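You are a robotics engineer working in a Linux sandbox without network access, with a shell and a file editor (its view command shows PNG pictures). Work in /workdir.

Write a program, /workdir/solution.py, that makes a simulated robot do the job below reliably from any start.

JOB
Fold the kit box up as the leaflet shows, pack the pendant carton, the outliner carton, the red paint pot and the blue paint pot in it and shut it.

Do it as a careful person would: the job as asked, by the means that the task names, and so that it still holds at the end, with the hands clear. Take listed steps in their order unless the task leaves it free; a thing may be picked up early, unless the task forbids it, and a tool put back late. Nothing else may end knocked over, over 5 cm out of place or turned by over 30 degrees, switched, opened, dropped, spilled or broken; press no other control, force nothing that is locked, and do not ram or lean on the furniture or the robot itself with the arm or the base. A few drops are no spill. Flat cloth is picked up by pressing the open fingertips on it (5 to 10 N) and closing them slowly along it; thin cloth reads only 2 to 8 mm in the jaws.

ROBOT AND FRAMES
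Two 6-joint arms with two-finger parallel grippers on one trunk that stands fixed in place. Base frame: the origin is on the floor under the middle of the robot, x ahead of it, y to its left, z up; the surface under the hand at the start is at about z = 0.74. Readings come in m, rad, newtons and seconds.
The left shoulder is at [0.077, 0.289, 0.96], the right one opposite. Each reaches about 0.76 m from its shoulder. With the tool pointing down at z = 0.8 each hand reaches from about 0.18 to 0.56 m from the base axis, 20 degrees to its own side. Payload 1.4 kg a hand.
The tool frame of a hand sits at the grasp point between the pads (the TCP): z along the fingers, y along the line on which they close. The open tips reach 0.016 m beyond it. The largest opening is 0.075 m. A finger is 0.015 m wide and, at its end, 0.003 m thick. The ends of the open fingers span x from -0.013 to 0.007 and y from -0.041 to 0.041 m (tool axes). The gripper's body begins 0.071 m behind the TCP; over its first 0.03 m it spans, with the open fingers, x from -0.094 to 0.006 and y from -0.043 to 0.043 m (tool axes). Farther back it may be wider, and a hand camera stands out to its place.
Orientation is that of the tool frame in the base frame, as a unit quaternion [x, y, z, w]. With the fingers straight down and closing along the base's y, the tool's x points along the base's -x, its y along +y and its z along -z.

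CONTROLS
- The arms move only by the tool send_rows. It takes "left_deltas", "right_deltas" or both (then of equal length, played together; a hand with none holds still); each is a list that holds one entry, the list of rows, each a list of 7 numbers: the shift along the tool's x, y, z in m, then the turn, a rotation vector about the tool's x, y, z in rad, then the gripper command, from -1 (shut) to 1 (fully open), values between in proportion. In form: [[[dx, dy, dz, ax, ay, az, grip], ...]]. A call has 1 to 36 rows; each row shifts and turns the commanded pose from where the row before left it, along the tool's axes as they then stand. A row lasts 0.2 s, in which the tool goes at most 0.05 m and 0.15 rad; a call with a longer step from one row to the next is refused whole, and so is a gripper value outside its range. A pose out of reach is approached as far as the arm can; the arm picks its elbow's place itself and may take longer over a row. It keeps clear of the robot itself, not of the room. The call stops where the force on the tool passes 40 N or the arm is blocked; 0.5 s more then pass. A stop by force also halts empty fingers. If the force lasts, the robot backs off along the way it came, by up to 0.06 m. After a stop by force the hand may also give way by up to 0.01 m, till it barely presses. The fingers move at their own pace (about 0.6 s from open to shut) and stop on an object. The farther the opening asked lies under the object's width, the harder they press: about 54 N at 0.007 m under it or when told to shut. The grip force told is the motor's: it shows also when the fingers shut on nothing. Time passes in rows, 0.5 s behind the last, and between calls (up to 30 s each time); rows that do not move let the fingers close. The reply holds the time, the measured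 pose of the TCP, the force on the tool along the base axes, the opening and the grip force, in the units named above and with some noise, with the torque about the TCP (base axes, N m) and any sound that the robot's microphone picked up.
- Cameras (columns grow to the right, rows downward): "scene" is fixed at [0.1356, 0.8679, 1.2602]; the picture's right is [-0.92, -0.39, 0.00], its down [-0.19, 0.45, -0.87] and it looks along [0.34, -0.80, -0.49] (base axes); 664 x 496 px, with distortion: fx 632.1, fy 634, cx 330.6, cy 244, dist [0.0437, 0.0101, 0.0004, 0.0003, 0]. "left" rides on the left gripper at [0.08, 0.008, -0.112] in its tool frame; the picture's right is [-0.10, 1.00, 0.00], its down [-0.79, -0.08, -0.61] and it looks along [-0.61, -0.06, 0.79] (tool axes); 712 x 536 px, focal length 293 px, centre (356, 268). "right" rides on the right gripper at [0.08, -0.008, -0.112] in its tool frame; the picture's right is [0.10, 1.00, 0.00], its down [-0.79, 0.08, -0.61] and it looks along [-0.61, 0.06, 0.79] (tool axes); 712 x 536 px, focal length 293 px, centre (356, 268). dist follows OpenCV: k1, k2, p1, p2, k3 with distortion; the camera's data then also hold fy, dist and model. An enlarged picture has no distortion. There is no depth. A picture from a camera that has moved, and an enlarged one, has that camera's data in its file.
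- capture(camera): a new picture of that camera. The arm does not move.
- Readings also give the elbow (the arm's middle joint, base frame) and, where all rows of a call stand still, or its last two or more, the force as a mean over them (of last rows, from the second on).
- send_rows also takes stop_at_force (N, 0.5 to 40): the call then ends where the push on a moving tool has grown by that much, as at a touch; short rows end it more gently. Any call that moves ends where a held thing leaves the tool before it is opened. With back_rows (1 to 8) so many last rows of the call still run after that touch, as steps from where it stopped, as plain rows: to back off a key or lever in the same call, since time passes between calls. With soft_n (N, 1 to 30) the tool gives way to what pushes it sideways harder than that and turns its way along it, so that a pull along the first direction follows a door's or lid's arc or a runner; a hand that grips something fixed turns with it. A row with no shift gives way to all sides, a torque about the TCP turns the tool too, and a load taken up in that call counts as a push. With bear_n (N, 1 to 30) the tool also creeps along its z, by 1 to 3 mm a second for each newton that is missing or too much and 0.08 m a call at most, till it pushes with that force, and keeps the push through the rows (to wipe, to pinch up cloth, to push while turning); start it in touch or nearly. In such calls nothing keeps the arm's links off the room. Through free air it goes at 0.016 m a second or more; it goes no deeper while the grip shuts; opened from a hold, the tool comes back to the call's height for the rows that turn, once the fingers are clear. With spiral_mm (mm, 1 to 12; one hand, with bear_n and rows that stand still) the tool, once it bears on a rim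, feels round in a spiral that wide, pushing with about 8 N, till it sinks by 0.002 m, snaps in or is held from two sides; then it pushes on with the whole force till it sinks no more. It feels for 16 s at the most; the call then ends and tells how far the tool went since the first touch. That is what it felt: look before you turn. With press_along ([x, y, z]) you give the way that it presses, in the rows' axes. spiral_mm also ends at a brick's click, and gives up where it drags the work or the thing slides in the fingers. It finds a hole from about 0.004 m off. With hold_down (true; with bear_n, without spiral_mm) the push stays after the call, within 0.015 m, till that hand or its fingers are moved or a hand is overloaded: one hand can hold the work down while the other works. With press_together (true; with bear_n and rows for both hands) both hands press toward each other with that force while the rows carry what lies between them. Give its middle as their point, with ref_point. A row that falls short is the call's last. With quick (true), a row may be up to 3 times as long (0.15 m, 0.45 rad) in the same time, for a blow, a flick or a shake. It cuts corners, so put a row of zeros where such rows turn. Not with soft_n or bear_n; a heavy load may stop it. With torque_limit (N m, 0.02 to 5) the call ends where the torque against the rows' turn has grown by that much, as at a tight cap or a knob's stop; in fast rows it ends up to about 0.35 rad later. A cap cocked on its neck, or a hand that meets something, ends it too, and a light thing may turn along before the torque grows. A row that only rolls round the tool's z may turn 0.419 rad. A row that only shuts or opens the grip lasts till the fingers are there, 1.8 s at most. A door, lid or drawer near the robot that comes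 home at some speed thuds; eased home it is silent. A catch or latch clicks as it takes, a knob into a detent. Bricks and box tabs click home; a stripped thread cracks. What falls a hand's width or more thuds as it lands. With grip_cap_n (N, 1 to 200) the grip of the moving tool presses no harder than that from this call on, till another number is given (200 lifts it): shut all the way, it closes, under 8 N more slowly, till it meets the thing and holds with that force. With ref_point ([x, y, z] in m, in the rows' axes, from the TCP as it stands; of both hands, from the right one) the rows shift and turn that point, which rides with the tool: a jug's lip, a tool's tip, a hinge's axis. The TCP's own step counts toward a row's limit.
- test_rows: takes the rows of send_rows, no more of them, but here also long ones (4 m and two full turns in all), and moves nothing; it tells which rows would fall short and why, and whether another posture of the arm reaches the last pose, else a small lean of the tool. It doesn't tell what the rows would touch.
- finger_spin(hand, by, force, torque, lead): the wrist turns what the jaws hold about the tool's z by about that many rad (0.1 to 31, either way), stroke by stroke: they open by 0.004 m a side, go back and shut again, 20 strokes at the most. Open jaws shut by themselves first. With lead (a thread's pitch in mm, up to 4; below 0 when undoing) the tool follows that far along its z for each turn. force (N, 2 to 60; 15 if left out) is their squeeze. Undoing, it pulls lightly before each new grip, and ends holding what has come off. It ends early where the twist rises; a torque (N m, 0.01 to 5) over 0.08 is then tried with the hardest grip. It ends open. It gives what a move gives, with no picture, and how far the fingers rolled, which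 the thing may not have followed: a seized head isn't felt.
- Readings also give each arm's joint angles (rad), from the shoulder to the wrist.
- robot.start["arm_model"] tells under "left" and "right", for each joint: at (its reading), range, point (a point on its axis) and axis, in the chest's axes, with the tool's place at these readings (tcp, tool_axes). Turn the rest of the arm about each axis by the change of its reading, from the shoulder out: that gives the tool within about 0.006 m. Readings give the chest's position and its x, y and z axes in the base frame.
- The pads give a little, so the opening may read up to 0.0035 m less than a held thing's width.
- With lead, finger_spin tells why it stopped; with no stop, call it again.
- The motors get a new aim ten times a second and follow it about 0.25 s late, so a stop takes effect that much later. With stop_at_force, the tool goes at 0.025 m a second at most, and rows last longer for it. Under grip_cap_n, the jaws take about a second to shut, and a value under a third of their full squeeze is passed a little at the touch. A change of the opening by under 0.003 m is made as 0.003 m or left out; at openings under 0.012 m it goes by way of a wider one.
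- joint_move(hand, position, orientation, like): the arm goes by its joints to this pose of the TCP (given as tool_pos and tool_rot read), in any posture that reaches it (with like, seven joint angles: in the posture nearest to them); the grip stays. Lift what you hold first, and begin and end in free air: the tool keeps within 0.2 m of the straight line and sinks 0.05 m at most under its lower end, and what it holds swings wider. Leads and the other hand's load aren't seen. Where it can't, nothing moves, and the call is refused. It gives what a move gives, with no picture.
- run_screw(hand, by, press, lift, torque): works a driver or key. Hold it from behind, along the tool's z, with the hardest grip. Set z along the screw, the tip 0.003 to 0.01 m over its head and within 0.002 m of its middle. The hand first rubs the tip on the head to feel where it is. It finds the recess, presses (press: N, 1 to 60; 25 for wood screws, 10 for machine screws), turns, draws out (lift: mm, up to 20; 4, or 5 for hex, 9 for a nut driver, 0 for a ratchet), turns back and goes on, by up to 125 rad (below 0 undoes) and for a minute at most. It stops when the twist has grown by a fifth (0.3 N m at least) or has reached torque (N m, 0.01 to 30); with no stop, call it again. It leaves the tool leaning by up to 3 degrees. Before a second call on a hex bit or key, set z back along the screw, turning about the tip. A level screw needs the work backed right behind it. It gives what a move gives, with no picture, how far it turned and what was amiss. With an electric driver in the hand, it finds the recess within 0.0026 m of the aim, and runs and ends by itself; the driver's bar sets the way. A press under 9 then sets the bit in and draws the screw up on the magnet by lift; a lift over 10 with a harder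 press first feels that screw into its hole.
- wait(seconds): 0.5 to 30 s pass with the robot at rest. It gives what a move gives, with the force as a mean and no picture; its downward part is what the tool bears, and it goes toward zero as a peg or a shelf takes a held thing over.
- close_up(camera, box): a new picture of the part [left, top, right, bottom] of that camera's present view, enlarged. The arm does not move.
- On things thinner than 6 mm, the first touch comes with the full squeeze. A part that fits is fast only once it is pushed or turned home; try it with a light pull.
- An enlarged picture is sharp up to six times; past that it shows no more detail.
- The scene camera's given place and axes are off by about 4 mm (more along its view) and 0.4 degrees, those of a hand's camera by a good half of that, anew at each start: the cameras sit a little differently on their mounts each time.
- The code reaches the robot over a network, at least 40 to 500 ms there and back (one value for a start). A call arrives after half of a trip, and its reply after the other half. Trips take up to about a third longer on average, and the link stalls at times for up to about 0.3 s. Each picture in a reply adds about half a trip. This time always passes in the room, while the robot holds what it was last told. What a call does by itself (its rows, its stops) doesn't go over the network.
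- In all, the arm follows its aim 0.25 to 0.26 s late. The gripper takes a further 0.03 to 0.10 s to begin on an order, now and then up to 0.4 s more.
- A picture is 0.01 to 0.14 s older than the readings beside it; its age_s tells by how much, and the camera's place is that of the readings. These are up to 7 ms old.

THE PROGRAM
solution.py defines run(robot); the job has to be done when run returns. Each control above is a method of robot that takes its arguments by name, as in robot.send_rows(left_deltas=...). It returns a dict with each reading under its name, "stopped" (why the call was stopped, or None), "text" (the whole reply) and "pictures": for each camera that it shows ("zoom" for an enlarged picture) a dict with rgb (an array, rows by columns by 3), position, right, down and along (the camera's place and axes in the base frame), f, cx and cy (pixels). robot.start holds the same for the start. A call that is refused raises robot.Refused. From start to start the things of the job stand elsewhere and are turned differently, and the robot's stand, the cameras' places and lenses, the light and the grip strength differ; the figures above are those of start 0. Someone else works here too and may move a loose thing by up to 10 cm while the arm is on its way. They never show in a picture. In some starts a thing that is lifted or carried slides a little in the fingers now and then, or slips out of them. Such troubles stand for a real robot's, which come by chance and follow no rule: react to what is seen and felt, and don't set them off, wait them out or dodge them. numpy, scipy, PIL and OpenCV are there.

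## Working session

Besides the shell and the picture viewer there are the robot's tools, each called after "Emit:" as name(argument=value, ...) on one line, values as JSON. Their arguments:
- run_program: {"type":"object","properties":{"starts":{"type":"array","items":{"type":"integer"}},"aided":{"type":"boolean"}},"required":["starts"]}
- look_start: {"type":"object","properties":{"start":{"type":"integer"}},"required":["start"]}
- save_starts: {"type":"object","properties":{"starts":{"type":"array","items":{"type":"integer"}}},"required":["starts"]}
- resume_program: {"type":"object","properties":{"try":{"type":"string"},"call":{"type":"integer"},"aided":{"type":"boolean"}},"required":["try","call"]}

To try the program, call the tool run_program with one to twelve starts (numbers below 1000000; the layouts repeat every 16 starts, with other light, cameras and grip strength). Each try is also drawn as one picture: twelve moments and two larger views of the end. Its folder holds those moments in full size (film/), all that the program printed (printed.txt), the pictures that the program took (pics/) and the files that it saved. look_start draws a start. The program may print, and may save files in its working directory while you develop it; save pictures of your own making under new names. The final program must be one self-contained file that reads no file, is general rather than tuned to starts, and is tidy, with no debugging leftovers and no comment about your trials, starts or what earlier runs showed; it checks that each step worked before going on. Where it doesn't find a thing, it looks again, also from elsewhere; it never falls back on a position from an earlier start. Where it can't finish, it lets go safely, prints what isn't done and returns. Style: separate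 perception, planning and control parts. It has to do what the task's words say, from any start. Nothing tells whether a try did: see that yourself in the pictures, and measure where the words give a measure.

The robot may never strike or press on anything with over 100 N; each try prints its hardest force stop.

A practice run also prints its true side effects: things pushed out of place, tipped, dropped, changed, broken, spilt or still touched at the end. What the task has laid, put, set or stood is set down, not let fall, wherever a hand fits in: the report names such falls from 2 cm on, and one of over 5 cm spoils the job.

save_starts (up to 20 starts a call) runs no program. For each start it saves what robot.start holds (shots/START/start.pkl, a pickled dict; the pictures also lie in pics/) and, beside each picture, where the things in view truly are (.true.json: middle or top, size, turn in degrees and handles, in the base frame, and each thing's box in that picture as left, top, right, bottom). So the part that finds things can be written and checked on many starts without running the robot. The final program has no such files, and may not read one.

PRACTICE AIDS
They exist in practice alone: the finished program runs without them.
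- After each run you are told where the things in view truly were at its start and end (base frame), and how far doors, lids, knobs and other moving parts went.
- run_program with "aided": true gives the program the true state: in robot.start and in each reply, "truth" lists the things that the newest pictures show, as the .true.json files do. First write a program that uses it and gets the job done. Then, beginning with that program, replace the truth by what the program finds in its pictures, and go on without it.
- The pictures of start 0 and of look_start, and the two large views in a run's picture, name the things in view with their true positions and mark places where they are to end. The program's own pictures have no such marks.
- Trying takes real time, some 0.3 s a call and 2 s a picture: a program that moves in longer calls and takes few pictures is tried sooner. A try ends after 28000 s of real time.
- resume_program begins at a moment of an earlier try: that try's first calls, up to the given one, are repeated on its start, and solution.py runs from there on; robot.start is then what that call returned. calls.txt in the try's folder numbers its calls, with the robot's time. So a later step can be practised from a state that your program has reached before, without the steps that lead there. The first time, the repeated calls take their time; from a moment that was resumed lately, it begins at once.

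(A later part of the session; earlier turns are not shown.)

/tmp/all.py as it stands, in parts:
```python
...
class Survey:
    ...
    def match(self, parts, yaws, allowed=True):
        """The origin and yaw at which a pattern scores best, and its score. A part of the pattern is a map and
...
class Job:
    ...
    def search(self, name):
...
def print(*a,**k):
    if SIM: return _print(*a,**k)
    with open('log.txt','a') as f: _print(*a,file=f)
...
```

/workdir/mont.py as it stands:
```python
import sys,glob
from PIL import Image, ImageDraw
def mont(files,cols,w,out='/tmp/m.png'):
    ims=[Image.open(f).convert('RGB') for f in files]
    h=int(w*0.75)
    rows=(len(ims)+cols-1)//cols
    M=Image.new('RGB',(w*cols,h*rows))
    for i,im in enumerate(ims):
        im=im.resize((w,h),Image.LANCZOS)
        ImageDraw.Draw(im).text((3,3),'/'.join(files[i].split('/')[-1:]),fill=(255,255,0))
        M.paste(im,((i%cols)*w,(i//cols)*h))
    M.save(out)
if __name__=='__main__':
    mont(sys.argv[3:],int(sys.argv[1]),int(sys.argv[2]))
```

```bash
cd /workdir; grep -v "^    \[" runs/055_start0/log.txt | cut -c1-150
```

```text
table [ 240 -425] 0 pen[ 560 -228] out[ 446 -135] red[590  -9] blu[ 329 -153]
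== lifting the side- (call 33, t 78, real 52)
  lever left [-56   0] -1 0 30 1.00
    -0/-0 i14: 75/0/19 -1.1 -0.6 -0.7 -0.7 0.3 r-1.4 b66/9 66/15/26 49/0/26
  box [390 135] -17 [0 0] s-=2/1 | 99 99 - - 98 94 92 95 99 95 99[1] 99 100 99
  lever left [-56  50] -1 0 30 0.98
    2/1 i14: 75/0/16 -0.2 -0.1 -0.0 -0.6 -0.2 0.7 0.9 r-2.8 b62/12 61/9/27 52/6/24
    9/12 i15: 75/0/17 b61/12 60/7/27 57/10/25 54/8/26
    22/24 i18: 75/0/20 b64/10 60/9/24 56/7/25 52/6/26
    35/35 i24: 75/0/15 b56/2 43/0/25 29/0/25 17/3/26
  box [391 135] -18 [-1  1] s-=79/78 | 96[1] 98 99 97 100 88 96
== folding the side- (call 128, t 308, real 187)
  lever left [-50   0] -1 0 30 1.00
    78/78 i27: 46/0/16 37/0/25 30/0/24 27/0/26 22/2/26 18/6/26 14/6/26
  box [390 139] -18 [-3  5] s-=82/80 | 96[0] 87 91
== lifting the side+ (call 150, t 372, real 220)
  carry outl right 0.97 [ 446 -135] (10 -0,-0) -> [ 390 -300  740] (10 -0,-0)
    seen (array([0, 2]), np.int64(-4)) w44.3 true [0 6 0] 0
    seen (array([ 3, -4]), np.int64(0)) w27.4 true [1 1 2] 0
    seen (array([-3,  1]), np.int64(0)) w36.4 true [-3  4  0] 0
  carry blue right 0.97 [ 329 -153] (60 -0,-0) -> [ 290 -260  740] (60 -0,-0)
    seen (array([0, 2]), np.int64(0)) w55.4 true [ 1 -1  0] 0
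    seen None w37.8 true [ 0  0 -3] 0
    seen (array([-1,  0]), np.int64(0)) w46.9 true [ 0 -1  0] 0
  slide left 1.00 [-81   0  32] by [ -20 -107]
  box [374  36] -12 [-1 -1]  | 86[1] 99 97
  lever right [ 56 -50] 1 0 30 1.00
    0/0 i14: 74/0/18 0.7 0.8 0.4 0.5 1.3 1.2 2.1 r-2.7 b68/8 68/13/20 57/0/19
    16/13 i16: 74/0/19 b66/7 63/6/20 57/7/20 49/21/19
    25/14 i19: 75/0/19 b67/9 61/8/21 55/5/20 49/11/20
STOP 268 stopped in row 4 (right hand): the force on the tool passed its limit at 40 N (the reading
Trying again: the right arm did not get through: stopped in row 4 (right hand): the force on the tool passed its limit at 40 N (the readings are from 
    withdraw     34/20 i23: 74/0/21 b68/10 62/8/19 56/7/19
  box [342  48] -15 [ 0 -2] s+=24/24 | 97[1] 100 95 94 92 96
  lever right [ 54 -50] 1 0 42 1.15
    24/24 i19: 75/0/18 b64/7 56/10/21 47/8/19 46/8/25
  box [334  53] -16 [ 0 -1] s+=31/31 | 97[1] 98 93 97
  lever right [ 52 -50] 1 0 42 1.22
    32/31 i22: 75/0/19 b56/3 43/0/20 30/0/21 16/0/26
  box [334  54] -16 [-1  0] s+=77/77 | 97[1] 93 95 97
== folding the side+ (call 318, t 778, real 452)
  lever right [ 50 -25] 1 0 42 1.30
STOP 334 stopped in row 3 (right hand): the held thing left the tool; the commanded pose is now the
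    77/77 i27: 48/0/21 35/0/21 32/0/21 26/3/21 23/1/22 18/2/26 12/4/23
  box [333  55] -16 [0 1] s+=81/81 | 97[1] 96 98
== lifting the inner (call 343, t 840, real 489)
  slide left 1.00 [-82  45  32] by [ 23 -36]
  box [371  39] 0 [2 0]  | 92[1] 97 97
  lever right [ -12 -130] 1 12 36 1.00
    0/-0 i4: 64/0/17 0.5 0.6 0.7 0.7 0.6 0.9 1.6 2.4 r-3.1 b53/13 53/12/24 52/7/25
    12/12 i18: 74/0/23 b63/11 59/8/22 56/7/24 52/5/26
    27/27 i18: 71/0/22 b60/6 54/8/26 41/0/23 34/0/25
  box [370  39] 0 [ 1 -1] inner=47/47 | 99[1] 94 96 92 97 97
== folding the back ear+ (call 413, t 1033, real 593)
  push left 0.60 (45 10,-0) (75 -0,-0) hold [ -35 -108] (0 -0,-18)
  box [369  40] -1 [0 1] be+=92/90 | 95[1] 99[0] 97 96
== folding the back ear- (call 442, t 1106, real 635)
  push left 0.65 (90 -10,10) (75 -0,-0) hold [  0 -40] (30 -0,-18)
  box [370  38] 0 [1 0] be-=95/94 | 95[1] 95[2] 89 98
== folding the front ear+ (call 472, t 1184, real 684)
  push right 0.69 (-45 10,-0) (-60 -0,-0) hold [  0 108] (30 -0,-0)
  box [370  36] 0 [ 1 -3] fe+=85/85 | 91[1] 100[0] 92 93
== folding the front ear- (call 509, t 1278, real 738)
  push right 0.72 (105 -10,-10) (0 -0,-0) hold [  0 108] (30 -0,-0)
  box [371  40] 0 [1 0] fe-=53/53 | 91[3] 99[4] 98 97
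  push right 0.68 (-45 -10,-10) (-45 -0,-0) hold [ 35 108] (30 -0,-0)
  box [371  39] 0 [ 1 -1] fe-=91/92 | 92[0] 99[1] 98 100
== raising the front wall (call 578, t 1446, real 840)
  slide left 1.00 [-81   0  32] by [ 9 51]
  box [371 121] 25 [1 0]  | 92[1] 95 97
  push right 0.64 (18 -14,-37) (27 -28,-6) hold [30 25] (-60 -0,35)
  box [369 123] 26 [0 2] front=39/(0) inner=49/47 | 96[2] 97[1] 97 99
== latching the front wall (call 617, t 1549, real 896)
  push right 0.94 (22 -12,-27) (22 -12,-27) hold [  0 108] (60 -0,-0)
    cap 8 w11.5 S5 pin [-38 -77  26] [ 5  3 -5] oth [  1.8 108.7   4.8] -26 [  0   0 -27] [  1   0 -21] lag 34 box [ 1 -1] front=90 top=53 inner=121 s
    cap pinched w11.5 S5 pin [-38 -77  26] [ 5  3 -5] oth [  1.8 108.7   4.8] -26 [  0   0 -27] [  1   0 -21] lag 34 box [ 1 -1] front=90 top=55 inner
    press (90 10,5)
    cap 8 w13.2 S6 pin [-37 -76  23] [ 4  2 -5] oth [ 57.7 -76.6  61.7] -22 [  0   0 -22] [ -1  -1 -19] lag 65 box [ 1 -1] front=89 top=72 inner=100 s
    cap 8 w13.2 S6 pin [-37 -76  23] [ 3  0 -5] oth [ 57.4 -77.5  62. ] -28 [  0   1 -28] [  2  -5 -24] lag 87 box [ 2 -1] front=89 top=72 inner=100 s
    cap 50 w8.7 S37 pin [-36 -77  23] [ 1  1 -4] oth [ 58.  -77.1  62.2] -28 [  0   0 -28] [  1  -3 -24] lag 88 box [3 0] front=90 top=75 inner=106 s+
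SOUND 673 click, click
    cap 6 w8.9 S34 pin [-38 -77  20] [ 3  1 -4] oth [ 57.2 -76.1  60.2] -28 [  0   1 -27] [  0  -2 -25] lag 87 box [ 2 -1] front=90 top=87 inner=94 s+
  box [372 121] 25 [ 1 -3] front=89/90 top=79/86 inner=101/94 | 90[1] 95[1] 82 97 95
== lifting the wing+ (call 685, t 1669, real 982)
  lever left [ 45 215] -1 12 30 0.80
    0/0 i20: 74/0/19 0.2 0.2 -0.3 0.1 0.5 1.5 r-1.7 b62/12 61/10/22 45/0/19
    11/0 i23: 75/0/19 b64/6 52/0/22 38/0/22 25/0/23
  box [375 123] 25 [ 1 -1] top=79/85 w+=1/2 | 95[3] 98 98 89 80
  lever left [ 45 215] -1 12 30 0.77
    1/2 i20: 75/0/21 0.7 0.6 0.7 0.5 0.7 1.4 2.3 r-2.6 b66/12 65/8/22 47/0/16
    17/18 i24: 74/0/18 b64/11 60/9/23 55/7/21 48/6/17
    29/29 i27: 74/0/23 b64/9 57/5/22 44/0/25 30/0/22
  box [376 119] 26 [2 0] top=79/85 w+=62/61 | 96[2] 96 96 97 99 93
== folding the wing+ (call 788, t 1946, real 1132)
  lever left [ 38 215] -1 20 36 0.99
    61/61 i34: 66/0/21 54/0/23 44/0/25 37/0/25 28/1/24 19/0/24 12/8/26
  box [375 117] 26 [ 1 -2] top=79/85 inner=101/94 w+=94/92 | 97[1] 96 91
== lifting the wing- (call 813, t 2015, real 1172)
  slide left 1.00 [77 45 32] by [  32 -148]
  box [370  21] -12 [1 1] top=79/85 inner=101/94 | 94[1] 95 97
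  lever left [-45 230] 1 0 30 1.00
    -0/0 i20: 75/0/19 -0.7 -0.6 -0.8 -0.5 0.0 0.8 r-2.0 b64/14 63/10/29 57/7/27
    21/20 i25: 74/0/18 b65/12 61/11/27 56/6/27 50/6/27
  box [370  20] -12 [1 0] top=79/85 inner=101/94 w-=38/39 | 94[1] 95 93 92 98
== folding the wing- (call 866, t 2164, real 1252)
  lever left [-39 230] 1 0 30 1.00
    39/39 i34: 75/0/18 66/1/25 56/0/27 44/0/27 32/3/27 23/0/28 14/11/28
  box [369  20] -12 [1 0] top=79/85 inner=101/94 w-=98/(97) | 95[1] 92 99
== lifting the flap (call 890, t 2233, real 1291)
  lever left [-15 263] -1 -12 36 1.00
    -0/0 i20: 75/0/17 -1.2 -1.5 -1.1 -0.2 0.6 r-0.8 b64/12 64/10/21 56/7/27
    20/19 i27: 75/0/21 b67/10 63/7/22 57/6/27 48/6/24
  box [369  19] -12 [1 0] top=79/85 flap=41/40 | 97[1] 97 97 95 98
== folding the flap (call 931, t 2346, real 1354)
  lever left [-15 258] -1 -20 42 1.17
    41/40 i30: 72/0/18 60/1/20 52/0/22 49/0/27 42/0/30 37/0/29 28/0/29
  box [369  19] -12 [ 1 -1] top=79/84 flap=74/73 be+=95/89 | 97[0] 95 96
== raising the lid (call 954, t 2401, real 1382)
  push left 0.86 (-9 -16,19) (-16 -24,-14) hold [-25 -10] (-30 -0,-0)
  box [370  17] -13 [ 2 -2] top=78/84 back=32/33 lid=1/-0 | 95[2] 97[2] 92 98
== placing the box (call 981, t 2477, real 1431)
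== packing the pendant carton (call 981, t 2477, real 1432)
  carry pend right 0.58 [ 560 -228] (-62 -18,17) -> [350  54 743] (76 2,-25)
    seen (array([5, 2]), np.int64(0)) w67.5 true [4 6 0] 0
    seen None w52.8 true [-3 -1 -1] 1
    seen (array([-2,  2]), np.int64(-2)) w59.8 true [-4  0  0] 0
== packing the outliner carton (call 1005, t 2520, real 1454)
  carry outl right 0.89 [ 387 -299] (10 -12,-2) -> [409  32 743] (77 -3,-12)
    seen (array([ 2, -5]), np.int64(0)) w44.9 true [0 3 0] 0
    seen (array([ 3, -3]), np.int64(0)) w27.4 true [-1 -2 -1] 0
    seen (array([-1,  2]), np.int64(0)) w36.4 true [-5  2  0] 0
  carry outl left 0.66 [407  34] (-103 -8,2) -> [408  32 743] (-102 -8,2)
    seen (array([ 3, -4]), np.int64(0)) w44.4 true [-4  0  0] 0
    seen (array([ 4, -2]), np.int64(0)) w27.5 true [2 3 5] 8
    seen (array([3, 3]), np.int64(0)) w36.5 true [-2  4  0] 0
  carry outl right 0.37 [416  33] (78 -10,-10) -> [413  30 743] (78 -10,-10)
    seen (array([ 0, -1]), np.int64(0)) w44.2 true [-5  1  0] 0
    seen (array([ 3, -3]), np.int64(0)) w28.5 true [-1  1 -2] 1
    seen (array([1, 1]), np.int64(0)) w36.4 true [-3  2  0] 0
== packing the red paint pot (call 1073, t 2635, real 1524)
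  carry red  right 0.40 [590  -9] (28 -25,-22) -> [327  -2 743] (105 16,-30)
    seen (array([0, 5]), np.int64(0)) w55.4 true [0 4 0] 0
    seen None w38.1 true [-1 -2 -3] 1
    seen None w47.1 true [-3 -2  0] 0
Trying again: the red paint pot is not where it should be
  carry red  left 0.25 [323  -3] (1 -12,8) -> [327  -1 743] (-11 -10,10)
    seen (array([ 6, -2]), np.int64(0)) w55.0 true [1 0 3] 0
    seen None w38.3 true [-4  1  3] 1
    seen (array([-1, -3]), np.int64(12)) w47.3 true [-4 -2  0] 0
== packing the blue paint pot (call 1134, t 2746, real 1585)
  carry blue right 0.75 [ 289 -260] (-90 0,12) -> [370 -14 743] (18 -11,-4)
    seen (array([ 2, -3]), np.int64(0)) w55.0 true [ 1 -1  0] 0
    seen None w37.7 true [ 0  0 -1] 0
    seen (array([2, 1]), np.int64(-108)) w46.7 true [-1 -1  0] 0
== shutting the lid (call 1154, t 2786, real 1606)
  push left 0.94 (-9 -2,39) (-9 -3,33)
  box [375  15] -13 [ 1 -2] top=78/84 inner=101/95 back=89/88 lid=90/95 w-=90/96 | 92[2] 95[1] 93[5] 96[1] 98[2] 94[1] 78[1] 88[1] 91[2] 98 99
DONE
end call 1232 t 2897
```

View /workdir/runs/055_start0/film.png

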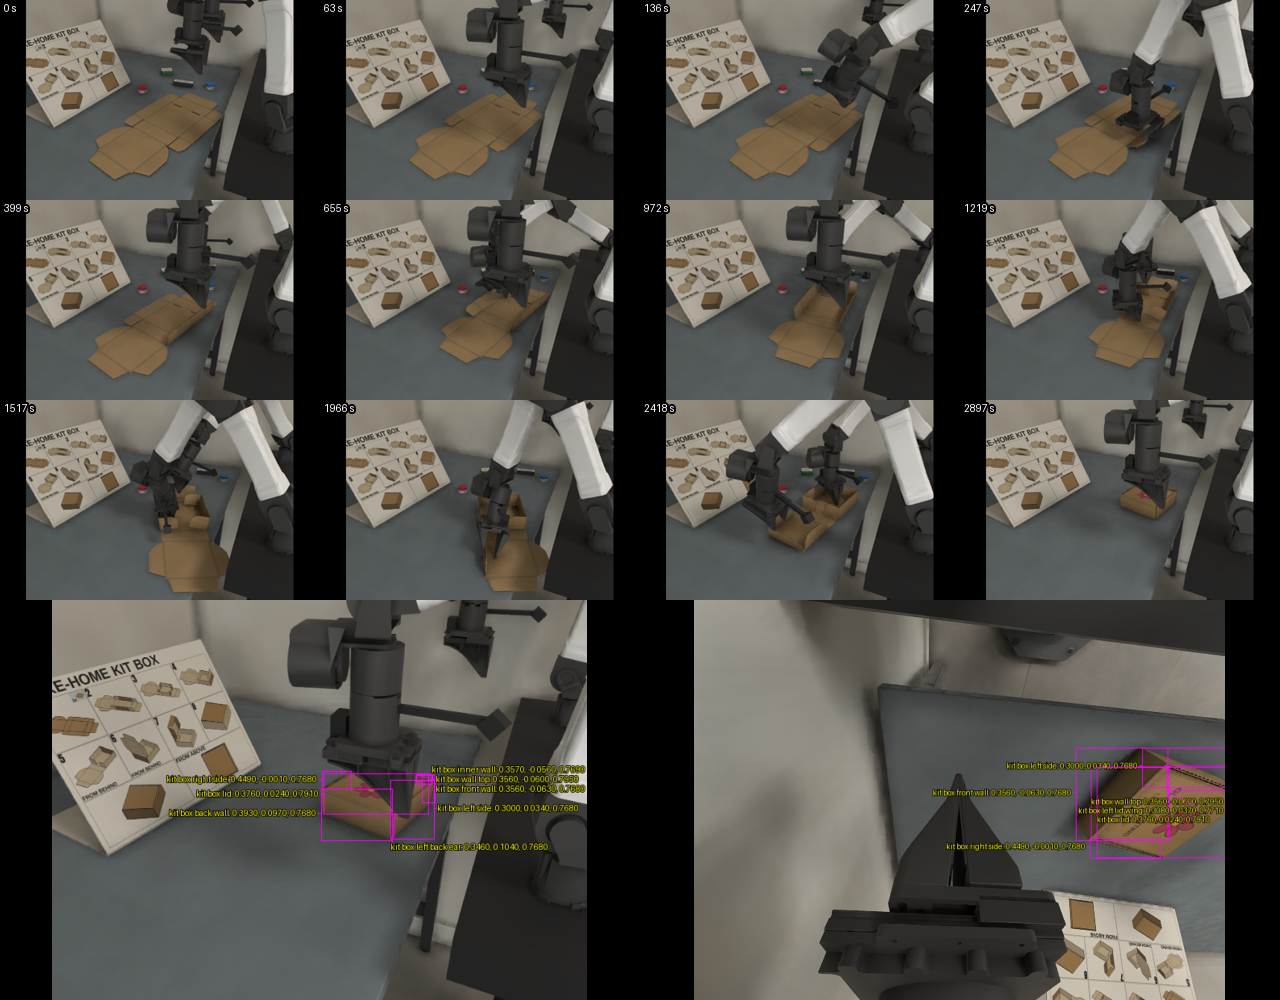

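```bash
cd /workdir; for s in 8; do grep -v "^    \[" runs/055_start$s/log.txt | grep -E "carry|seen|Trying|== pack|== shut|== plac|table|slide" | sed 's/array//g;s/np.int64//g' | cut -c1-130; done;  sed -n '/== placing/,$p' runs/055_start11/log.txt | sed 's/array//g;s/np.int64//g' | cut -c1-130
```

```text
table [ 240 -580] 0 pen[ 542 -276] out[ 329 -345] red[ 407 -348] blu[ 470 -438]
  carry pend right 0.95 [ 542 -276] (50 -8,-9) -> [ 570 -380  740] (50 -8,-9)
    seen (([-1,  1]), (-4)) w68.3 true [2 1 0] 0
    seen None w51.7 true [1 2 0] 0
    seen (([ 4, -2]), (0)) w59.7 true [6 0 0] 0
  carry outl right 0.91 [ 329 -345] (-100 4,24) -> [ 410 -500  740] (-100 4,24)
    seen None w44.7 true [-52  44   0] 0
Trying again: the outliner carton is not where it should be
  carry outl right 0.60 [ 272 -303] (80 -7,-41) -> [290 300 740] (80 -7,-41)
    seen (([-3,  3]), (2)) w43.9 true [5 2 0] 0
Trying again: the right arm did not get through: row 23 (row 23: the arm would meet the other arm; short by 0.021 m and 0.017 rad)
  carry red  right 0.97 [ 407 -348] (0 -0,-0) -> [ 410 -480  740] (0 -0,-0)
    seen (([-2, -2]), (0)) w54.6 true [0 1 0] 0
    seen None w37.8 true [2 1 1] 0
    seen (([ 3, -1]), (0)) w46.8 true [6 1 0] 0
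  slide left 1.00 [78  0 32] by [ -56 -152]
  slide left 1.00 [81  0 32] by [ -36 -169]
  slide left 1.00 [81  0 32] by [10 25]
  slide left 1.00 [82  0 32] by [  4 -19]
  slide left 1.00 [82  0 32] by [  4 -50]
  slide left 1.00 [ 77 -45  32] by [-21  78]
  slide left 1.00 [77  0 32] by [ 7 35]
  slide left 1.00 [77  0 32] by [  1 -22]
== placing the box (call 975, t 2467, real 1437)
== packing the pendant carton (call 975, t 2467, real 1437)
  carry pend right 0.58 [ 574 -382] (-38 -13,21) -> [401 -41 743] (1 -24,7)
    seen (([2, 3]), (0)) w67.9 true [2 2 0] 0
    seen (([ 2, -2]), (2)) w53.2 true [ 0 -2  3] 1
    seen (([-3,  1]), (-2)) w60.2 true [-2 -1  0] 0
== packing the outliner carton (call 997, t 2510, real 1459)
  carry outl right 0.91 [ 584 -390] (-40 -18,15) -> [338 -33 743] (90 -0,-24)
    seen None w45.2 true [-248  136 -736] 90
Trying again: the outliner carton is not where it should be
== packing the red paint pot (call 1017, t 2551, real 1479)
  carry red  right 0.64 [ 413 -481] (-120 12,21) -> [415  16 743] (-0 -24,0)
    seen (([ 1, -2]), (0)) w54.7 true [3 2 0] 0
    seen None w37.8 true [-3 -1  2] 0
    seen (([2, 0]), (-480)) w46.8 true [-4  0  0] 0
== packing the blue paint pot (call 1039, t 2591, real 1501)
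  carry blue right 0.59 [ 470 -438] (-30 -21,12) -> [371  20 743] (150 21,-12)
    seen (([1, 2]), (0)) w54.9 true [1 3 0] 0
    seen None w37.8 true [ 0 -1  0] 1
    seen (([-2,  2]), (-180)) w46.8 true [0 1 0] 0
== shutting the lid (call 1060, t 2632, real 1523)
== placing the box (call 844, t 1980, real 1223)
== packing the pendant carton (call 844, t 1980, real 1223)
  carry pend right 0.09 [581 -72] (-2 -24,-7) -> [345  49 743] (89 8,-24)
    seen None w67.7 true [ 2 -3  0] 0
Trying again: the pendant carton is not where it should be
  carry pend right 0.32 [587 -75] (93 -6,-42) -> [ 430 -160  740] (93 -6,-42)
    seen (([5, 5]), (-2)) w68.4 true [-4  0  0] 0
    seen None w52.6 true [-1  0  3] 3
    seen (([ 4, -5]), (-2)) w59.5 true [ 0 -1  0] 0
  carry pend right 0.69 [ 434 -165] (-92 0,12) -> [345  49 743] (1 -12,-0)
    seen (([-1,  3]), (2)) w68.4 true [-4  4  0] 0
    seen (([0, 1]), (0)) w51.6 true [-2  3  1] 1
    seen (([ 1, -1]), (-2)) w59.8 true [0 2 0] 0
== packing the outliner carton (call 904, t 2095, real 1285)
  carry outl right 0.96 [ 509 -262] (-50 -8,9) -> [408  41 743] (91 0,-12)
    seen (([ 1, -4]), (0)) w44.6 true [ 1 -1  0] 0
    seen (([ 5, -3]), (0)) w27.4 true [-1  2 -6] 1
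    seen (([3, 6]), (0)) w36.2 true [-5  7  0] 0
  carry outl right 0.35 [410  47] (92 -8,-12) -> [407  41 743] (92 -8,-12)
    seen (([-3,  1]), (0)) w44.4 true [-8  1  0] 0
    seen (([4, 0]), (2)) w29.0 true [-1  2  0] 1
    seen (([2, 1]), (0)) w36.0 true [-5  3  0] 0
== packing the red paint pot (call 948, t 2159, real 1328)
TROUBLE no hand can move the red paint pot
end call 949 t 2162
```

```bash
cd /workdir; c(){ sed 's/array//g;s/np.int64//g' | cut -c1-${1:-140}; }; echo "#2"; sed -n '/== lifting the wing+/,$p' runs/055_start2/log.txt | c; echo "#10"; sed -n '/== lifting the wing+/,$p' runs/055_start10/log.txt | c; echo "#14"; cat runs/055_start14/log.txt | c;  echo "#15"; sed -n '/== lifting the wing+/,$p' runs/055_start15/log.txt | c | head -22; echo "#9";  sed -n '/== lifting the wing+/,/== lifting the flap/p' runs/055_start9/log.txt | c
```

```text
#2
== lifting the wing+ (call 548, t 1282, real 789)
  slide left 1.00 [77  0 32] by [   1 -111]
  box [374  14] 12 [ 3 -1]  | 91[1] 95 94
  lever left [ 45 215] -1 12 36 0.90
    0/0 i20: 75/0/19 -0.2 0.1 -0.3 0.1 0.7 1.1 r-2.1 b62/13 46/0/21
  box [374  15] 12 [2 0] w+=0/0 | 97[3] 99 97
  lever left [ 45 215] -1 12 36 0.82
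    0/0 i20: 74/0/22 0.3 0.5 0.2 0.3 0.9 1.2 2.2 r-2.4 b63/13 56/0/22
  box [376  16] 12 [3 1] w+=0/0 | 98[1] 93 98
  slide left 1.00 [77  0 32] by [ -4 -25]
  box [373 -12] 13 [4 1]  | 92[1] 92 94
  lever left [ 45 215] -1 12 36 0.83
    0/0 i20: 74/0/19 0.7 0.3 0.6 0.8 0.7 1.5 2.1 r-2.6 b62/14 45/0/23
  box [372 -12] 12 [2 1] w+=0/0 | 95[2] 97 97
  lever left [ 45 230] -1 12 36 0.77
    0/0 i20: 74/0/21 0.7 0.8 0.5 0.4 0.7 1.5 2.1 r-2.7 b64/13 47/0/23
  box [373 -12] 12 [3 1] w+=1/0 | 99[1] 98 98
  lever left [ 45 230] -1 8 30 0.71
    1/0 i20: 75/0/18 -0.1 0.5 0.2 0.5 0.7 1.1 1.8 r-2.5 b61/15 44/0/22
  box [373 -12] 12 [2 1] w+=1/0 | 99[1] 99 97
  lever left [ 45 215] -1 8 30 0.78
    1/0 i20: 75/0/19 -0.3 0.1 -0.1 0.4 0.6 1.3 r-1.9 b62/14 58/0/21
  box [374 -12] 11 [2 0] w+=0/0 | 97[1] 100 97
  lever left [ 45 230] -1 8 30 0.86
    0/0 i20: 74/0/22 -0.2 -0.5 -0.3 0.1 0.3 1.1 r-2.0 b65/7 48/0/22
  box [376 -11] 11 [3 1] w+=1/0 | 98[1] 100 96
  lever left [ 45 230] -1 8 30 0.73
    1/0 i20: 74/0/17 -0.0 0.3 0.2 0.1 0.4 1.3 r-2.2 b64/14 48/0/21
  box [377 -11] 11 [3 0] w+=0/0 | 98[1] 95 97
TROUBLE lifting the wing+ did not work
end call 753 t 1769
#10
== lifting the wing+ (call 563, t 1292, real 791)
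  lever left [ 45 215] -1 12 30 0.80
    0/0 i20: 74/0/18 -0.3 -0.3 -0.4 -0.1 0.6 1.2 r-1.9 b65/8 48/0/22
  box [373  69] 12 [2 2] inner=101/96 w+=0/0 | 95[3] 97 94
  lever left [ 45 215] -1 12 30 0.75
    0/0 i20: 75/0/18 0.0 -0.0 -0.2 0.1 0.8 1.1 1.8 r-2.5 b62/13 46/0/20
  box [375  69] 12 [2 2] w+=-0/0 | 96[2] 99 93
  slide left 1.00 [77  0 32] by [ -3 -28]
  box [374  39] 12 [3 1] inner=101/96 | 92[0] 92 96
  lever left [ 45 215] -1 8 30 0.75
    -0/0 i20: 74/0/18 0.0 0.6 0.1 0.2 0.5 1.0 1.4 r-2.9 b60/10 46/0/22
  box [374  40] 12 [1 2] w+=-0/0 | 97[2] 99 97
  slide left 1.00 [77 45 32] by [ -1 -12]
  box [389  14] 24 [3 1] inner=101/96 | 96[1] 92 94
  lever left [ 45 215] -1 -4 36 1.02
    -0/0 i20: 75/0/18 -0.1 -0.3 0.0 -0.4 0.2 1.1 r-2.1 b64/13 63/9/21 48/0/18
    17/17 i24: 74/0/20 b66/7 60/8/20 54/6/20 48/7/23
  box [387  14] 25 [2 2] w+=37/37 | 96[2] 97 97 93 90
== folding the wing+ (call 695, t 1622, real 966)
  lever left [ 40 215] -1 10 36 1.13
    37/37 i34: 74/0/18 68/1/21 55/0/21 43/0/22 32/0/21 21/0/27 12/8/26
  box [387  13] 25 [2 2] w+=92/91 | 97[1] 98 94
== lifting the wing- (call 718, t 1678, real 996)
  slide left 1.00 [77 45 32] by [11 -1]
  box [371  38] 1 [3 0] inner=101/96 | 97[1] 93 92
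  lever left [-45 215] 1 -12 36 1.00
    0/0 i20: 75/0/18 -0.1 0.5 0.3 0.3 0.6 1.0 2.1 r-2.3 b63/11 62/8/25 53/6/23
    16/19 i24: 74/0/19 b64/12 60/9/26 52/7/25 46/7/25
Trying again: the left arm did not get through: row 1 (row 1: the arm would meet the robot's body; short by 0.003 m and 0.052 rad)
Trying again: the left arm did not get through: row 1 (row 1: the arm would meet the robot's body; short by 0.004 m and 0.052 rad)
Trying again: the left arm did not get through: row 1 (row 1: the arm would meet the robot's body; short by 0.003 m and 0.052 rad)
TROUBLE the box is not to be seen as it should be
parking the left arm did not get through: row 1 (row 1: the arm would meet the robot's body; short by 0.015 m and 0.105 rad)
end call 776 t 1807
#14
table [ 190 -475] 0 pen[ 320 -324] out[ 482 -171] red[ 242 -159] blu[ 245 -252]
== lifting the side+ (call 31, t 66, real 49)
  lever right [ 56 -50] 1 0 42 1.30
    -0/-0 i14: 75/0/19 -0.4 -0.3 -0.9 -0.8 -0.4 0.6 r-2.1 b67/11 67/9/22 52/0/25
    15/14 i16: 75/0/19 b63/8 58/9/22 52/8/23 50/6/27
    34/33 i23: 75/0/19 b55/3 43/0/21 30/0/27 16/0/25
  box [340 118] -30 [0 2] s+=78/78 | - - 95 95 94 94 98 99 97[0] 96 96 96 96 95
== folding the side+ (call 91, t 207, real 137)
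  lever right [ 49 -50] 1 0 42 1.30
STOP 107 stopped in row 3 (right hand): the held thing left the tool; the commanded pose is now the
    77/78 i27: 49/0/20 36/0/21 30/0/21 27/2/20 22/0/26 18/4/26 12/4/21
  box [338 119] -30 [-1  2] s+=81/80 | 94[1] 95 94
== lifting the side- (call 116, t 266, real 172)
  lever left [-56  50] -1 12 36 1.00
    -0/0 i14: 74/0/19 0.3 0.4 0.4 0.5 0.2 0.8 1.5 2.3 r-3.2 b64/11 64/8/26 47/0/24
Trying again: the left arm did not get through: row 11 (row 11: the arm would meet the robot's body; short by 0.004 m and 0.087 rad)
Trying again: the left arm did not get through: row 1 (row 1: the arm would meet the robot's body; short by 0.003 m and 0.105 rad)
Trying again: the left arm did not get through: row 1 (row 1: the arm would meet the robot's body; short by 0.009 m and 0.105 rad)
TROUBLE the box is not to be seen as it should be
end call 148 t 336
#15
== lifting the wing+ (call 586, t 1327, real 824)
  slide left 1.00 [77 45 32] by [   1 -111]
  box [372  20] 12 [1 0] top=79/85 inner=101/95 | 95[1] 92 96
  lever left [ 45 215] -1 12 36 0.97
    -0/0 i20: 75/0/19 0.0 0.1 -0.1 -0.5 0.1 0.9 r-2.1 b62/11 47/0/20
  box [375  18] 12 [ 2 -2] top=79/84 w+=0/0 | 91[1] 88 93
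  lever left [ 45 215] -1 12 36 0.89
    0/0 i20: 75/0/21 -0.3 0.4 -0.0 -0.4 0.3 1.0 r-2.1 b62/7 60/11/21 47/0/18
    14/15 i23: 74/0/21 b64/10 60/9/22 52/6/18 46/6/19
    33/33 i29: 74/0/19 b63/5 51/3/22 39/0/20 25/0/25
  box [370  11] 12 [ 2 -3] top=79/84 w+=69/68 | 96[1] 94 95 96 95 92
== folding the wing+ (call 674, t 1532, real 929)
  lever left [ 38 215] -1 10 36 1.13
    69/68 i34: 61/0/20 48/0/21 39/0/21 33/0/21 24/2/22 16/4/21 12/6/25
  box [370  10] 12 [ 1 -4] top=79/84 inner=101/95 w+=93/(92) | 98[2] 99 98
== lifting the wing- (call 695, t 1582, real 959)
  slide left 1.00 [77 45 32] by [ 21 -27]
  box [369  15] -11 [ 2 -1] top=79/84 inner=101/95 | 96[2] 96 95
Trying again: the hands cannot get at the box
  box [368  17] -12 [1 1] top=79/84 inner=101/95 w-=-0/0 | 94 98
Trying again: the hands cannot get at the box
  box [368  16] -12 [1 0] top=79/84 inner=101/95 w-=-0/0 | 96 95
#9
== lifting the wing+ (call 507, t 1205, real 766)
  slide left 1.00 [77  0 32] by [  -2 -111]
  box [374  15] 12 [ 0 -2]  | 86[1] 93 92
  lever left [ 45 215] -1 12 36 1.00
    -0/0 i20: 75/0/18 -0.4 -0.2 0.1 -0.1 0.4 1.1 r-2.0 b62/9 61/13/22 55/7/21
    20/22 i25: 74/0/18 b62/10 58/9/22 54/7/20 47/6/20
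  box [374  15] 13 [ 0 -1] w+=42/41 | 97[3] 97 97 92 98
== folding the wing+ (call 556, t 1328, real 836)
  lever left [ 38 215] -1 10 36 1.13
    41/41 i34: 75/0/18 66/0/20 54/0/21 42/0/21 32/0/22 20/0/22 13/8/26
  box [375  14] 13 [ 1 -2] w+=93/(92) be-=99/93 | 95[1] 100 98
== lifting the wing- (call 577, t 1378, real 866)
  slide left 1.00 [77 45 32] by [  9 -15]
  box [373  12] 1 [ 1 -3]  | 98[0] 91 94
  lever left [-45 215] 1 -4 42 1.07
STOP 601 stopped in row 2 (left hand): the force on the tool passed its limit at 40 N (the readings
Trying again: the left arm did not get through: stopped in row 2 (left hand): the force on the tool passed its limit at 40 N (the readings a
    withdraw     -0/0 i20: 75/0/18 -0.2 -0.1 0.0 -0.7 -0.1 0.8 r-2.1
Trying again: the left arm did not get through: row 1 (row 1: the arm would meet the robot's body; short by 0.005 m and 0.07 rad)
    withdraw     -0/0 i20: 75/0/18 -0.2 -0.1 0.0 -0.7 -0.1 0.8 r-2.1
  box [372  13] 0 [ 0 -2] w-=-1/0 | 94[3] 94 96
  lever left [-45 215] 1 -12 36 0.94
STOP 628 stopped in row 2 (left hand): the force on the tool passed its limit at 40 N (the readings
Trying again: the left arm did not get through: stopped in row 2 (left hand): the force on the tool passed its limit at 40 N (the readings a
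    withdraw     -1/0 i20: 75/0/18 -0.1 0.5 0.4 -0.2 0.4 1.0 2.0 r-2.3
Trying again: the left arm did not get through: row 3 (row 3: the arm would meet the robot's body; short by 0.003 m and 0.105 rad)
    withdraw     -1/0 i20: 75/0/18 -0.1 0.5 0.4 -0.2 0.4 1.0 2.0 r-2.3
Trying again: the left arm did not get through: row 1 (row 1: the arm would meet the robot's body; short by 0.003 m and 0.07 rad)
    withdraw     -1/0 i20: 75/0/18 -0.1 0.5 0.4 -0.2 0.4 1.0 2.0 r-2.3
  box [371  13] 0 [ 0 -2] be+=98/91 w-=-1/1 | 96[2] 94 97
  slide left 1.00 [77  0 32] by [ -1 -14]
  box [373  14] -11 [ 0 -1] be+=96/91 | 84[1] 96 96
  lever left [-45 215] -1 0 36 0.96
    -1/1 i20: 75/0/17 0.0 0.2 0.2 0.4 0.7 1.1 1.6 r-2.8 b67/12 66/15/25 59/8/24
    23/26 i26: 75/0/15 b69/7 65/6/25 57/6/24 46/0/24
  box [370  14] -11 [-1 -2] be+=97/91 w-=55/55 | 95[1] 96 98 92 98
== folding the wing- (call 694, t 1620, real 1002)
  lever left [-38 245] 1 -10 36 1.04
    55/55 i34: 69/0/16 57/0/23 46/0/24 36/0/24 29/2/25 19/0/26 11/7/27
  box [371  15] -11 [ 1 -1] w-=98/98 | 98[2] 96 96
== lifting the flap (call 714, t 1672, real 1033)
```

```bash
cd /workdir; cat > t/fb2.py <<'E'
import re,glob,sys
rows=[]
for f in sorted(glob.glob(f'/workdir/runs/{sys.argv[1]}*/log.txt')):
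    s=f.split('start')[1].split('/')[0];step='';box='';L=open(f).read().split('\n')
    for i,l in enumerate(L):
        if l.startswith('=='): step=l.split('(')[0].split()[-1]
        if l.startswith('  box'): box=re.search(r'\[(.*?)\] (-?\d+)',l).group(0)
        if l.startswith('  lever'): lev=l.split('lever')[1]
        m=re.search(r' r(-?[\d.]+) (b.*)',l)
        if m:
            nxt=next((x for x in L[i+1:] if re.match(r'\s+(withdraw\s+)?-?\d+/|  box',x)),'')
            a=re.search(r'^\s+(?:withdraw\s+)?-?\d+/\(?(-?\d+)',nxt) or re.search(r'(?:s[+-]|w[+-]|inner|flap)=-?\d+/\(?(-?\d+)\)? \|',nxt)
            rows.append((step,s,re.sub(r'\s+',' ',box),re.sub(r'\s+',' ',lev)[:-5],m[1],m[2],a and a[1]))
for r in sorted(rows,key=lambda r:(r[0],r[3].split(']')[1])): print(*r)
E
python3 t/fb2.py 055
```

```text
flap 0 [369 20] -12  left [-15 263] -1 -12 36 -0.8 b64/12 64/10/21 56/7/27 19
flap 1 [368 15] -13  left [-15 263] -1 -12 36 -1.2 b65/8 64/13/21 58/8/25 24
flap 11 [372 15] 0  left [-15 263] -1 -12 36 -1.9 b62/13 61/10/21 56/8/25 22
flap 3 [369 11] -15  left [-15 263] -1 -12 36 -1.2 b62/14 62/10/22 53/7/25 18
flap 4 [370 13] 0  left [-15 263] -1 -12 36 -1.3 b63/13 62/10/22 54/6/24 18
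flap 6 [371 14] -13  left [-15 263] -1 -12 36 -2.0 b61/12 61/9/21 46/7/21 18
flap 9 [371 15] -11  left [-15 263] -1 -12 36 -2.0 b62/13 61/10/20 56/8/26 23
flap 8 [374 -15] 180  right [ 15 263] 1 12 36 -2.7 b60/12 59/8/21 52/7/23 17
inner 8 [370 -37] -180  left [ 12 -130] -1 -12 36 -2.6 b51/11 51/9/26 48/11/28 13
inner 10 [372 65] 13  right [ 0 -130] 1 12 30 -3.2 b52/13 52/12/25 51/8/27 14
inner 0 [371 39] 0  right [ -12 -130] 1 12 36 -3.1 b53/13 53/12/24 52/7/25 12
inner 1 [375 38] 0  right [ -12 -130] 1 12 36 -2.0 b54/14 53/13/26 52/8/28 11
inner 15 [366 30] 13  right [ -12 -130] 1 12 36 -1.7 b52/15 52/13/27 51/8/27 12
inner 2 [369 36] 0  right [ -12 -130] 1 12 36 -2.5 b54/14 54/13/23 53/8/26 11
inner 3 [375 35] 0  right [ -12 -130] 1 12 36 -2.9 b53/12 53/11/25 52/15/27 13
inner 4 [369 42] -1  right [ -12 -130] 1 12 36 -3.1 b50/8 50/7/26 49/8/27 14
inner 6 [421 53] 31  right [ -12 -130] 1 12 36 -2.0 b53/13 53/11/20 52/7/24 10
inner 11 [374 34] 11  right [ -12 -130] 1 12 42 -2.6 b53/12 52/11/26 51/13/26 12
inner 9 [377 37] 0  right [ -12 -130] 1 12 42 -2.4 b53/13 52/11/27 52/8/26 11
side+ 8   right [56 50] -1 -12 30 -2.3 b66/7 65/15/25 60/7/26 19
side+ 11 [374 38] 0  left [56 50] -1 0 30 -2.7 b64/13 63/10/20 59/8/19 19
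side+ 10   left [56 0] -1 0 42 -2.7 b64/12 64/9/23 50/0/21 15
side+ 2   left [56 25] -1 12 36 -2.8 b66/9 66/14/21 61/8/22 18
side+ 4   left [ 56 -50] -1 12 36 -2.1 b66/11 66/8/22 52/0/20 13
side+ 9   left [56 50] -1 12 36 -2.7 b64/14 63/12/21 60/8/20 18
side+ 15 [376 41] 12  left [56 50] -1 8 36 -2.6 b64/10 63/7/21 46/0/20 2
side+ 6 [426 58] 30  left [56 50] -1 8 42 -2.2 b65/8 64/12/21 48/0/21 13
side+ 3 [373 37] -11  right [ 56 -50] 1 -4 36 -2.0 b68/14 68/10/22 59/4/19 14
side+ 0 [374 36] -12  right [ 56 -50] 1 0 30 -2.7 b68/8 68/13/20 57/0/19 13
side+ 14   right [ 56 -50] 1 0 42 -2.1 b67/11 67/9/22 52/0/25 14
side+ 1 [372 39] -12  right [ 56 -50] 1 4 30 -1.6 b66/12 66/9/20 62/8/19 18
side- 15   right [-56 -50] -1 -12 25 -2.7 b66/15 65/12/25 60/8/26 15
side- 9 [374 40] -12  right [-56 25] -1 -12 30 -1.9 b67/9 67/13/26 62/9/27 20
side- 8 [375 -31] -168  left [-56 -50] -1 -4 36 -2.8 b66/9 63/10/20 56/5/19 13
side- 0   left [-56 0] -1 0 30 -1.4 b66/9 66/15/26 49/0/26 1
side- 0 [390 135] -17  left [-56 50] -1 0 30 -2.8 b62/12 61/9/27 52/6/24 12
side- 14 [338 119] -30  left [-56 50] -1 12 36 -3.2 b64/11 64/8/26 47/0/24 None
side- 4 [369 44] 0  left [-56 50] 1 -8 30 -2.6 b65/9 64/13/25 55/6/24 12
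side- 2 [371 35] 0  left [-56 25] 1 -8 36 -2.1 b66/14 65/12/25 61/8/24 19
side- 11   left [-56 50] 1 0 36 -2.9 b68/12 67/10/27 63/9/26 21
side- 10 [321 194] 78  left [-56 0] 1 0 42 -2.8 b68/8 67/14/23 62/8/26 20
side- 6   left [-56 25] 1 0 42 -2.8 b68/14 67/11/25 61/6/25 15
side- 1   left [-56 50] 1 12 25 -2.8 b67/11 66/8/27 63/10/28 16
side- 3   left [-56 50] 1 4 30 -2.5 b66/12 65/9/26 50/0/24 3
side- 3 [474 111] 11  left [-56 50] 1 4 30 -2.7 b66/14 65/10/25 57/6/26 14
wing+ 10 [389 14] 24  left [ 45 215] -1 -4 36 -2.1 b64/13 63/9/21 48/0/18 17
wing+ 1 [376 -7] 11  left [ 45 215] -1 0 30 -3.5 b56/14 56/10/21 52/7/19 17
wing+ 0 [372 121] 25  left [ 45 215] -1 12 30 -1.7 b62/12 61/10/22 45/0/19 0
wing+ 0 [375 123] 25  left [ 45 215] -1 12 30 -2.6 b66/12 65/8/22 47/0/16 18
wing+ 10 [372 68] 13  left [ 45 215] -1 12 30 -1.9 b65/8 48/0/22 0
wing+ 10 [373 69] 12  left [ 45 215] -1 12 30 -2.5 b62/13 46/0/20 0
wing+ 1 [371 17] 12  left [ 45 215] -1 12 36 -2.1 b63/13 46/0/21 None
wing+ 1 [373 16] 12  left [ 45 215] -1 12 36 -2.0 b64/9 46/0/21 None
wing+ 11 [380 129] 25  left [ 45 215] -1 12 36 -2.1 b61/14 61/10/20 50/0/16 17
wing+ 15 [372 20] 12  left [ 45 215] -1 12 36 -2.1 b62/11 47/0/20 0
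wing+ 15 [375 18] 12  left [ 45 215] -1 12 36 -2.1 b62/7 60/11/21 47/0/18 15
wing+ 2 [374 14] 12  left [ 45 215] -1 12 36 -2.1 b62/13 46/0/21 0
wing+ 2 [374 15] 12  left [ 45 215] -1 12 36 -2.4 b63/13 56/0/22 0
wing+ 2 [373 -12] 13  left [ 45 215] -1 12 36 -2.6 b62/14 45/0/23 0
wing+ 2 [372 -12] 12  left [ 45 230] -1 12 36 -2.7 b64/13 47/0/23 0
wing+ 3 [374 16] 12  left [ 45 215] -1 12 36 -1.8 b63/12 62/9/20 44/0/20 0
wing+ 3 [376 15] 12  left [ 45 215] -1 12 36 -2.1 b63/12 60/0/21 0
wing+ 3 [373 -11] 12  left [ 45 230] -1 12 36 -2.1 b66/12 65/9/21 52/0/19 17
wing+ 4 [372 15] 12  left [ 45 230] -1 12 36 -2.1 b64/12 63/9/22 45/0/16 16
wing+ 6 [375 13] 12  left [ 45 215] -1 12 36 -2.0 b60/12 60/10/21 50/0/19 15
wing+ 9 [374 15] 12  left [ 45 215] -1 12 36 -2.0 b62/9 61/13/22 55/7/21 22
wing+ 1 [374 15] 12  left [ 45 230] -1 4 30 -2.2 b62/12 46/0/20 None
wing+ 1 [370 -6] 12  left [ 45 245] -1 4 30 -1.9 b62/11 62/8/20 45/0/18 None
wing+ 1 [375 15] 11  left [ 45 230] -1 8 30 -2.0 b63/14 47/0/20 None
wing+ 1 [374 -6] 11  left [ 45 230] -1 8 30 -1.9 b62/12 61/10/22 43/0/22 None
wing+ 10 [374 39] 12  left [ 45 215] -1 8 30 -2.9 b60/10 46/0/22 0
wing+ 11 [376 127] 25  left [ 45 215] -1 8 30 -2.9 b63/14 46/0/20 0
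wing+ 2 [373 -12] 12  left [ 45 230] -1 8 30 -2.5 b61/15 44/0/22 0
wing+ 2 [373 -12] 12  left [ 45 215] -1 8 30 -1.9 b62/14 58/0/21 0
wing+ 2 [374 -12] 11  left [ 45 230] -1 8 30 -2.0 b65/7 48/0/22 0
wing+ 2 [376 -11] 11  left [ 45 230] -1 8 30 -2.2 b64/14 48/0/21 0
wing+ 3 [377 15] 11  left [ 45 215] -1 8 30 -2.2 b64/9 47/0/21 0
wing+ 1 [372 -6] 12  left [ 45 215] -1 8 36 -2.0 b63/10 47/0/21 None
wing+ 8 [367 -17] -169  right [ 45 230] 1 0 36 -3.3 b64/13 63/8/24 47/5/22 20
wing- 9 [373 14] -11  left [-45 215] -1 0 36 -2.8 b67/12 66/15/25 59/8/24 26
wing- 10 [371 38] 1  left [-45 215] 1 -12 36 -2.3 b63/11 62/8/25 53/6/23 19
wing- 8 [368 -14] 167  right [-45 215] 1 -12 36 -2.5 b65/9 49/0/21 0
wing- 8 [370 -13] 168  right [-45 215] 1 -12 36 -2.5 b63/13 49/0/21 0
wing- 8 [370 -13] 168  right [-45 215] 1 -12 36 -2.4 b64/10 62/13/21 51/0/16 16
wing- 4 [371 14] 0  left [-45 215] 1 -4 36 -1.8 b61/14 60/11/27 51/6/25 18
wing- 0 [370 21] -12  left [-45 230] 1 0 30 -2.0 b64/14 63/10/29 57/7/27 20
wing- 1 [369 15] -12  left [-45 230] 1 0 30 -1.8 b66/10 66/14/25 59/8/25 25
wing- 11 [374 16] 1  left [-45 245] 1 0 36 -2.3 b64/13 63/9/29 57/10/25 24
wing- 3 [370 15] -12  left [-45 245] 1 0 36 -2.8 b64/13 63/9/27 53/7/24 19
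wing- 6 [371 18] -11  left [-45 230] 1 0 36 -3.6 b59/15 58/11/27 44/0/22 18
```

```bash
cd /workdir; tail -8 runs/055_start14/calls.txt | cut -c1-250; tail -8 runs/055_start10/calls.txt | cut -c1-250; ls runs/055_start14 runs/055_start14/film; ls runs/055_start14/pics | tail -4; grep -n "robot's body" -B3 runs/055_start2/log.txt | cut -c1-150
```

```text
141 325.2 s capture
142 328.7 s send_rows
143 329.7 s joint_move
144 330.6 s send_rows
145 331.8 s joint_move
146 332.9 s send_rows
147 333.7 s joint_move
148 336.2 s send_rows
769 1800.9 s capture
770 1802.0 s send_rows
771 1803.0 s joint_move
772 1804.0 s send_rows
773 1804.2 s capture
774 1805.3 s send_rows
775 1806.1 s joint_move
776 1807.0 s send_rows
runs/055_start14:
calls.txt
data.pkl
film
film.png
log.txt
pics
printed.txt
solution.py

runs/055_start14/film:
00_0s.png
01_19s.png
02_44s.png
03_58s.png
04_80s.png
05_108s.png
06_134s.png
07_169s.png
08_204s.png
09_227s.png
10_281s.png
11_336s.png
146_left.json
146_left.png
171_left.json
171_left.png
38-  box [366  35] 0 [4 0] fe+=87/87 | 94[1] 98[1] 92 98
39-== folding the front ear- (call 353, t 852, real 513)
40-  push right 0.63 (105 -10,-10) (30 -0,-0) hold [  0 108] (30 -0,-0)
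41:Trying again: the right arm did not get through: row 5 (row 5: the arm would meet the robot's body; short by 0.012 m and 0.0 rad)
```

```bash
cd /workdir; python3 mont.py 2 640 $(ls runs/055_start14/film/*.png | tail -2) $(ls runs/055_start10/film/*.png | tail -2)
```

```text
(no output)
```

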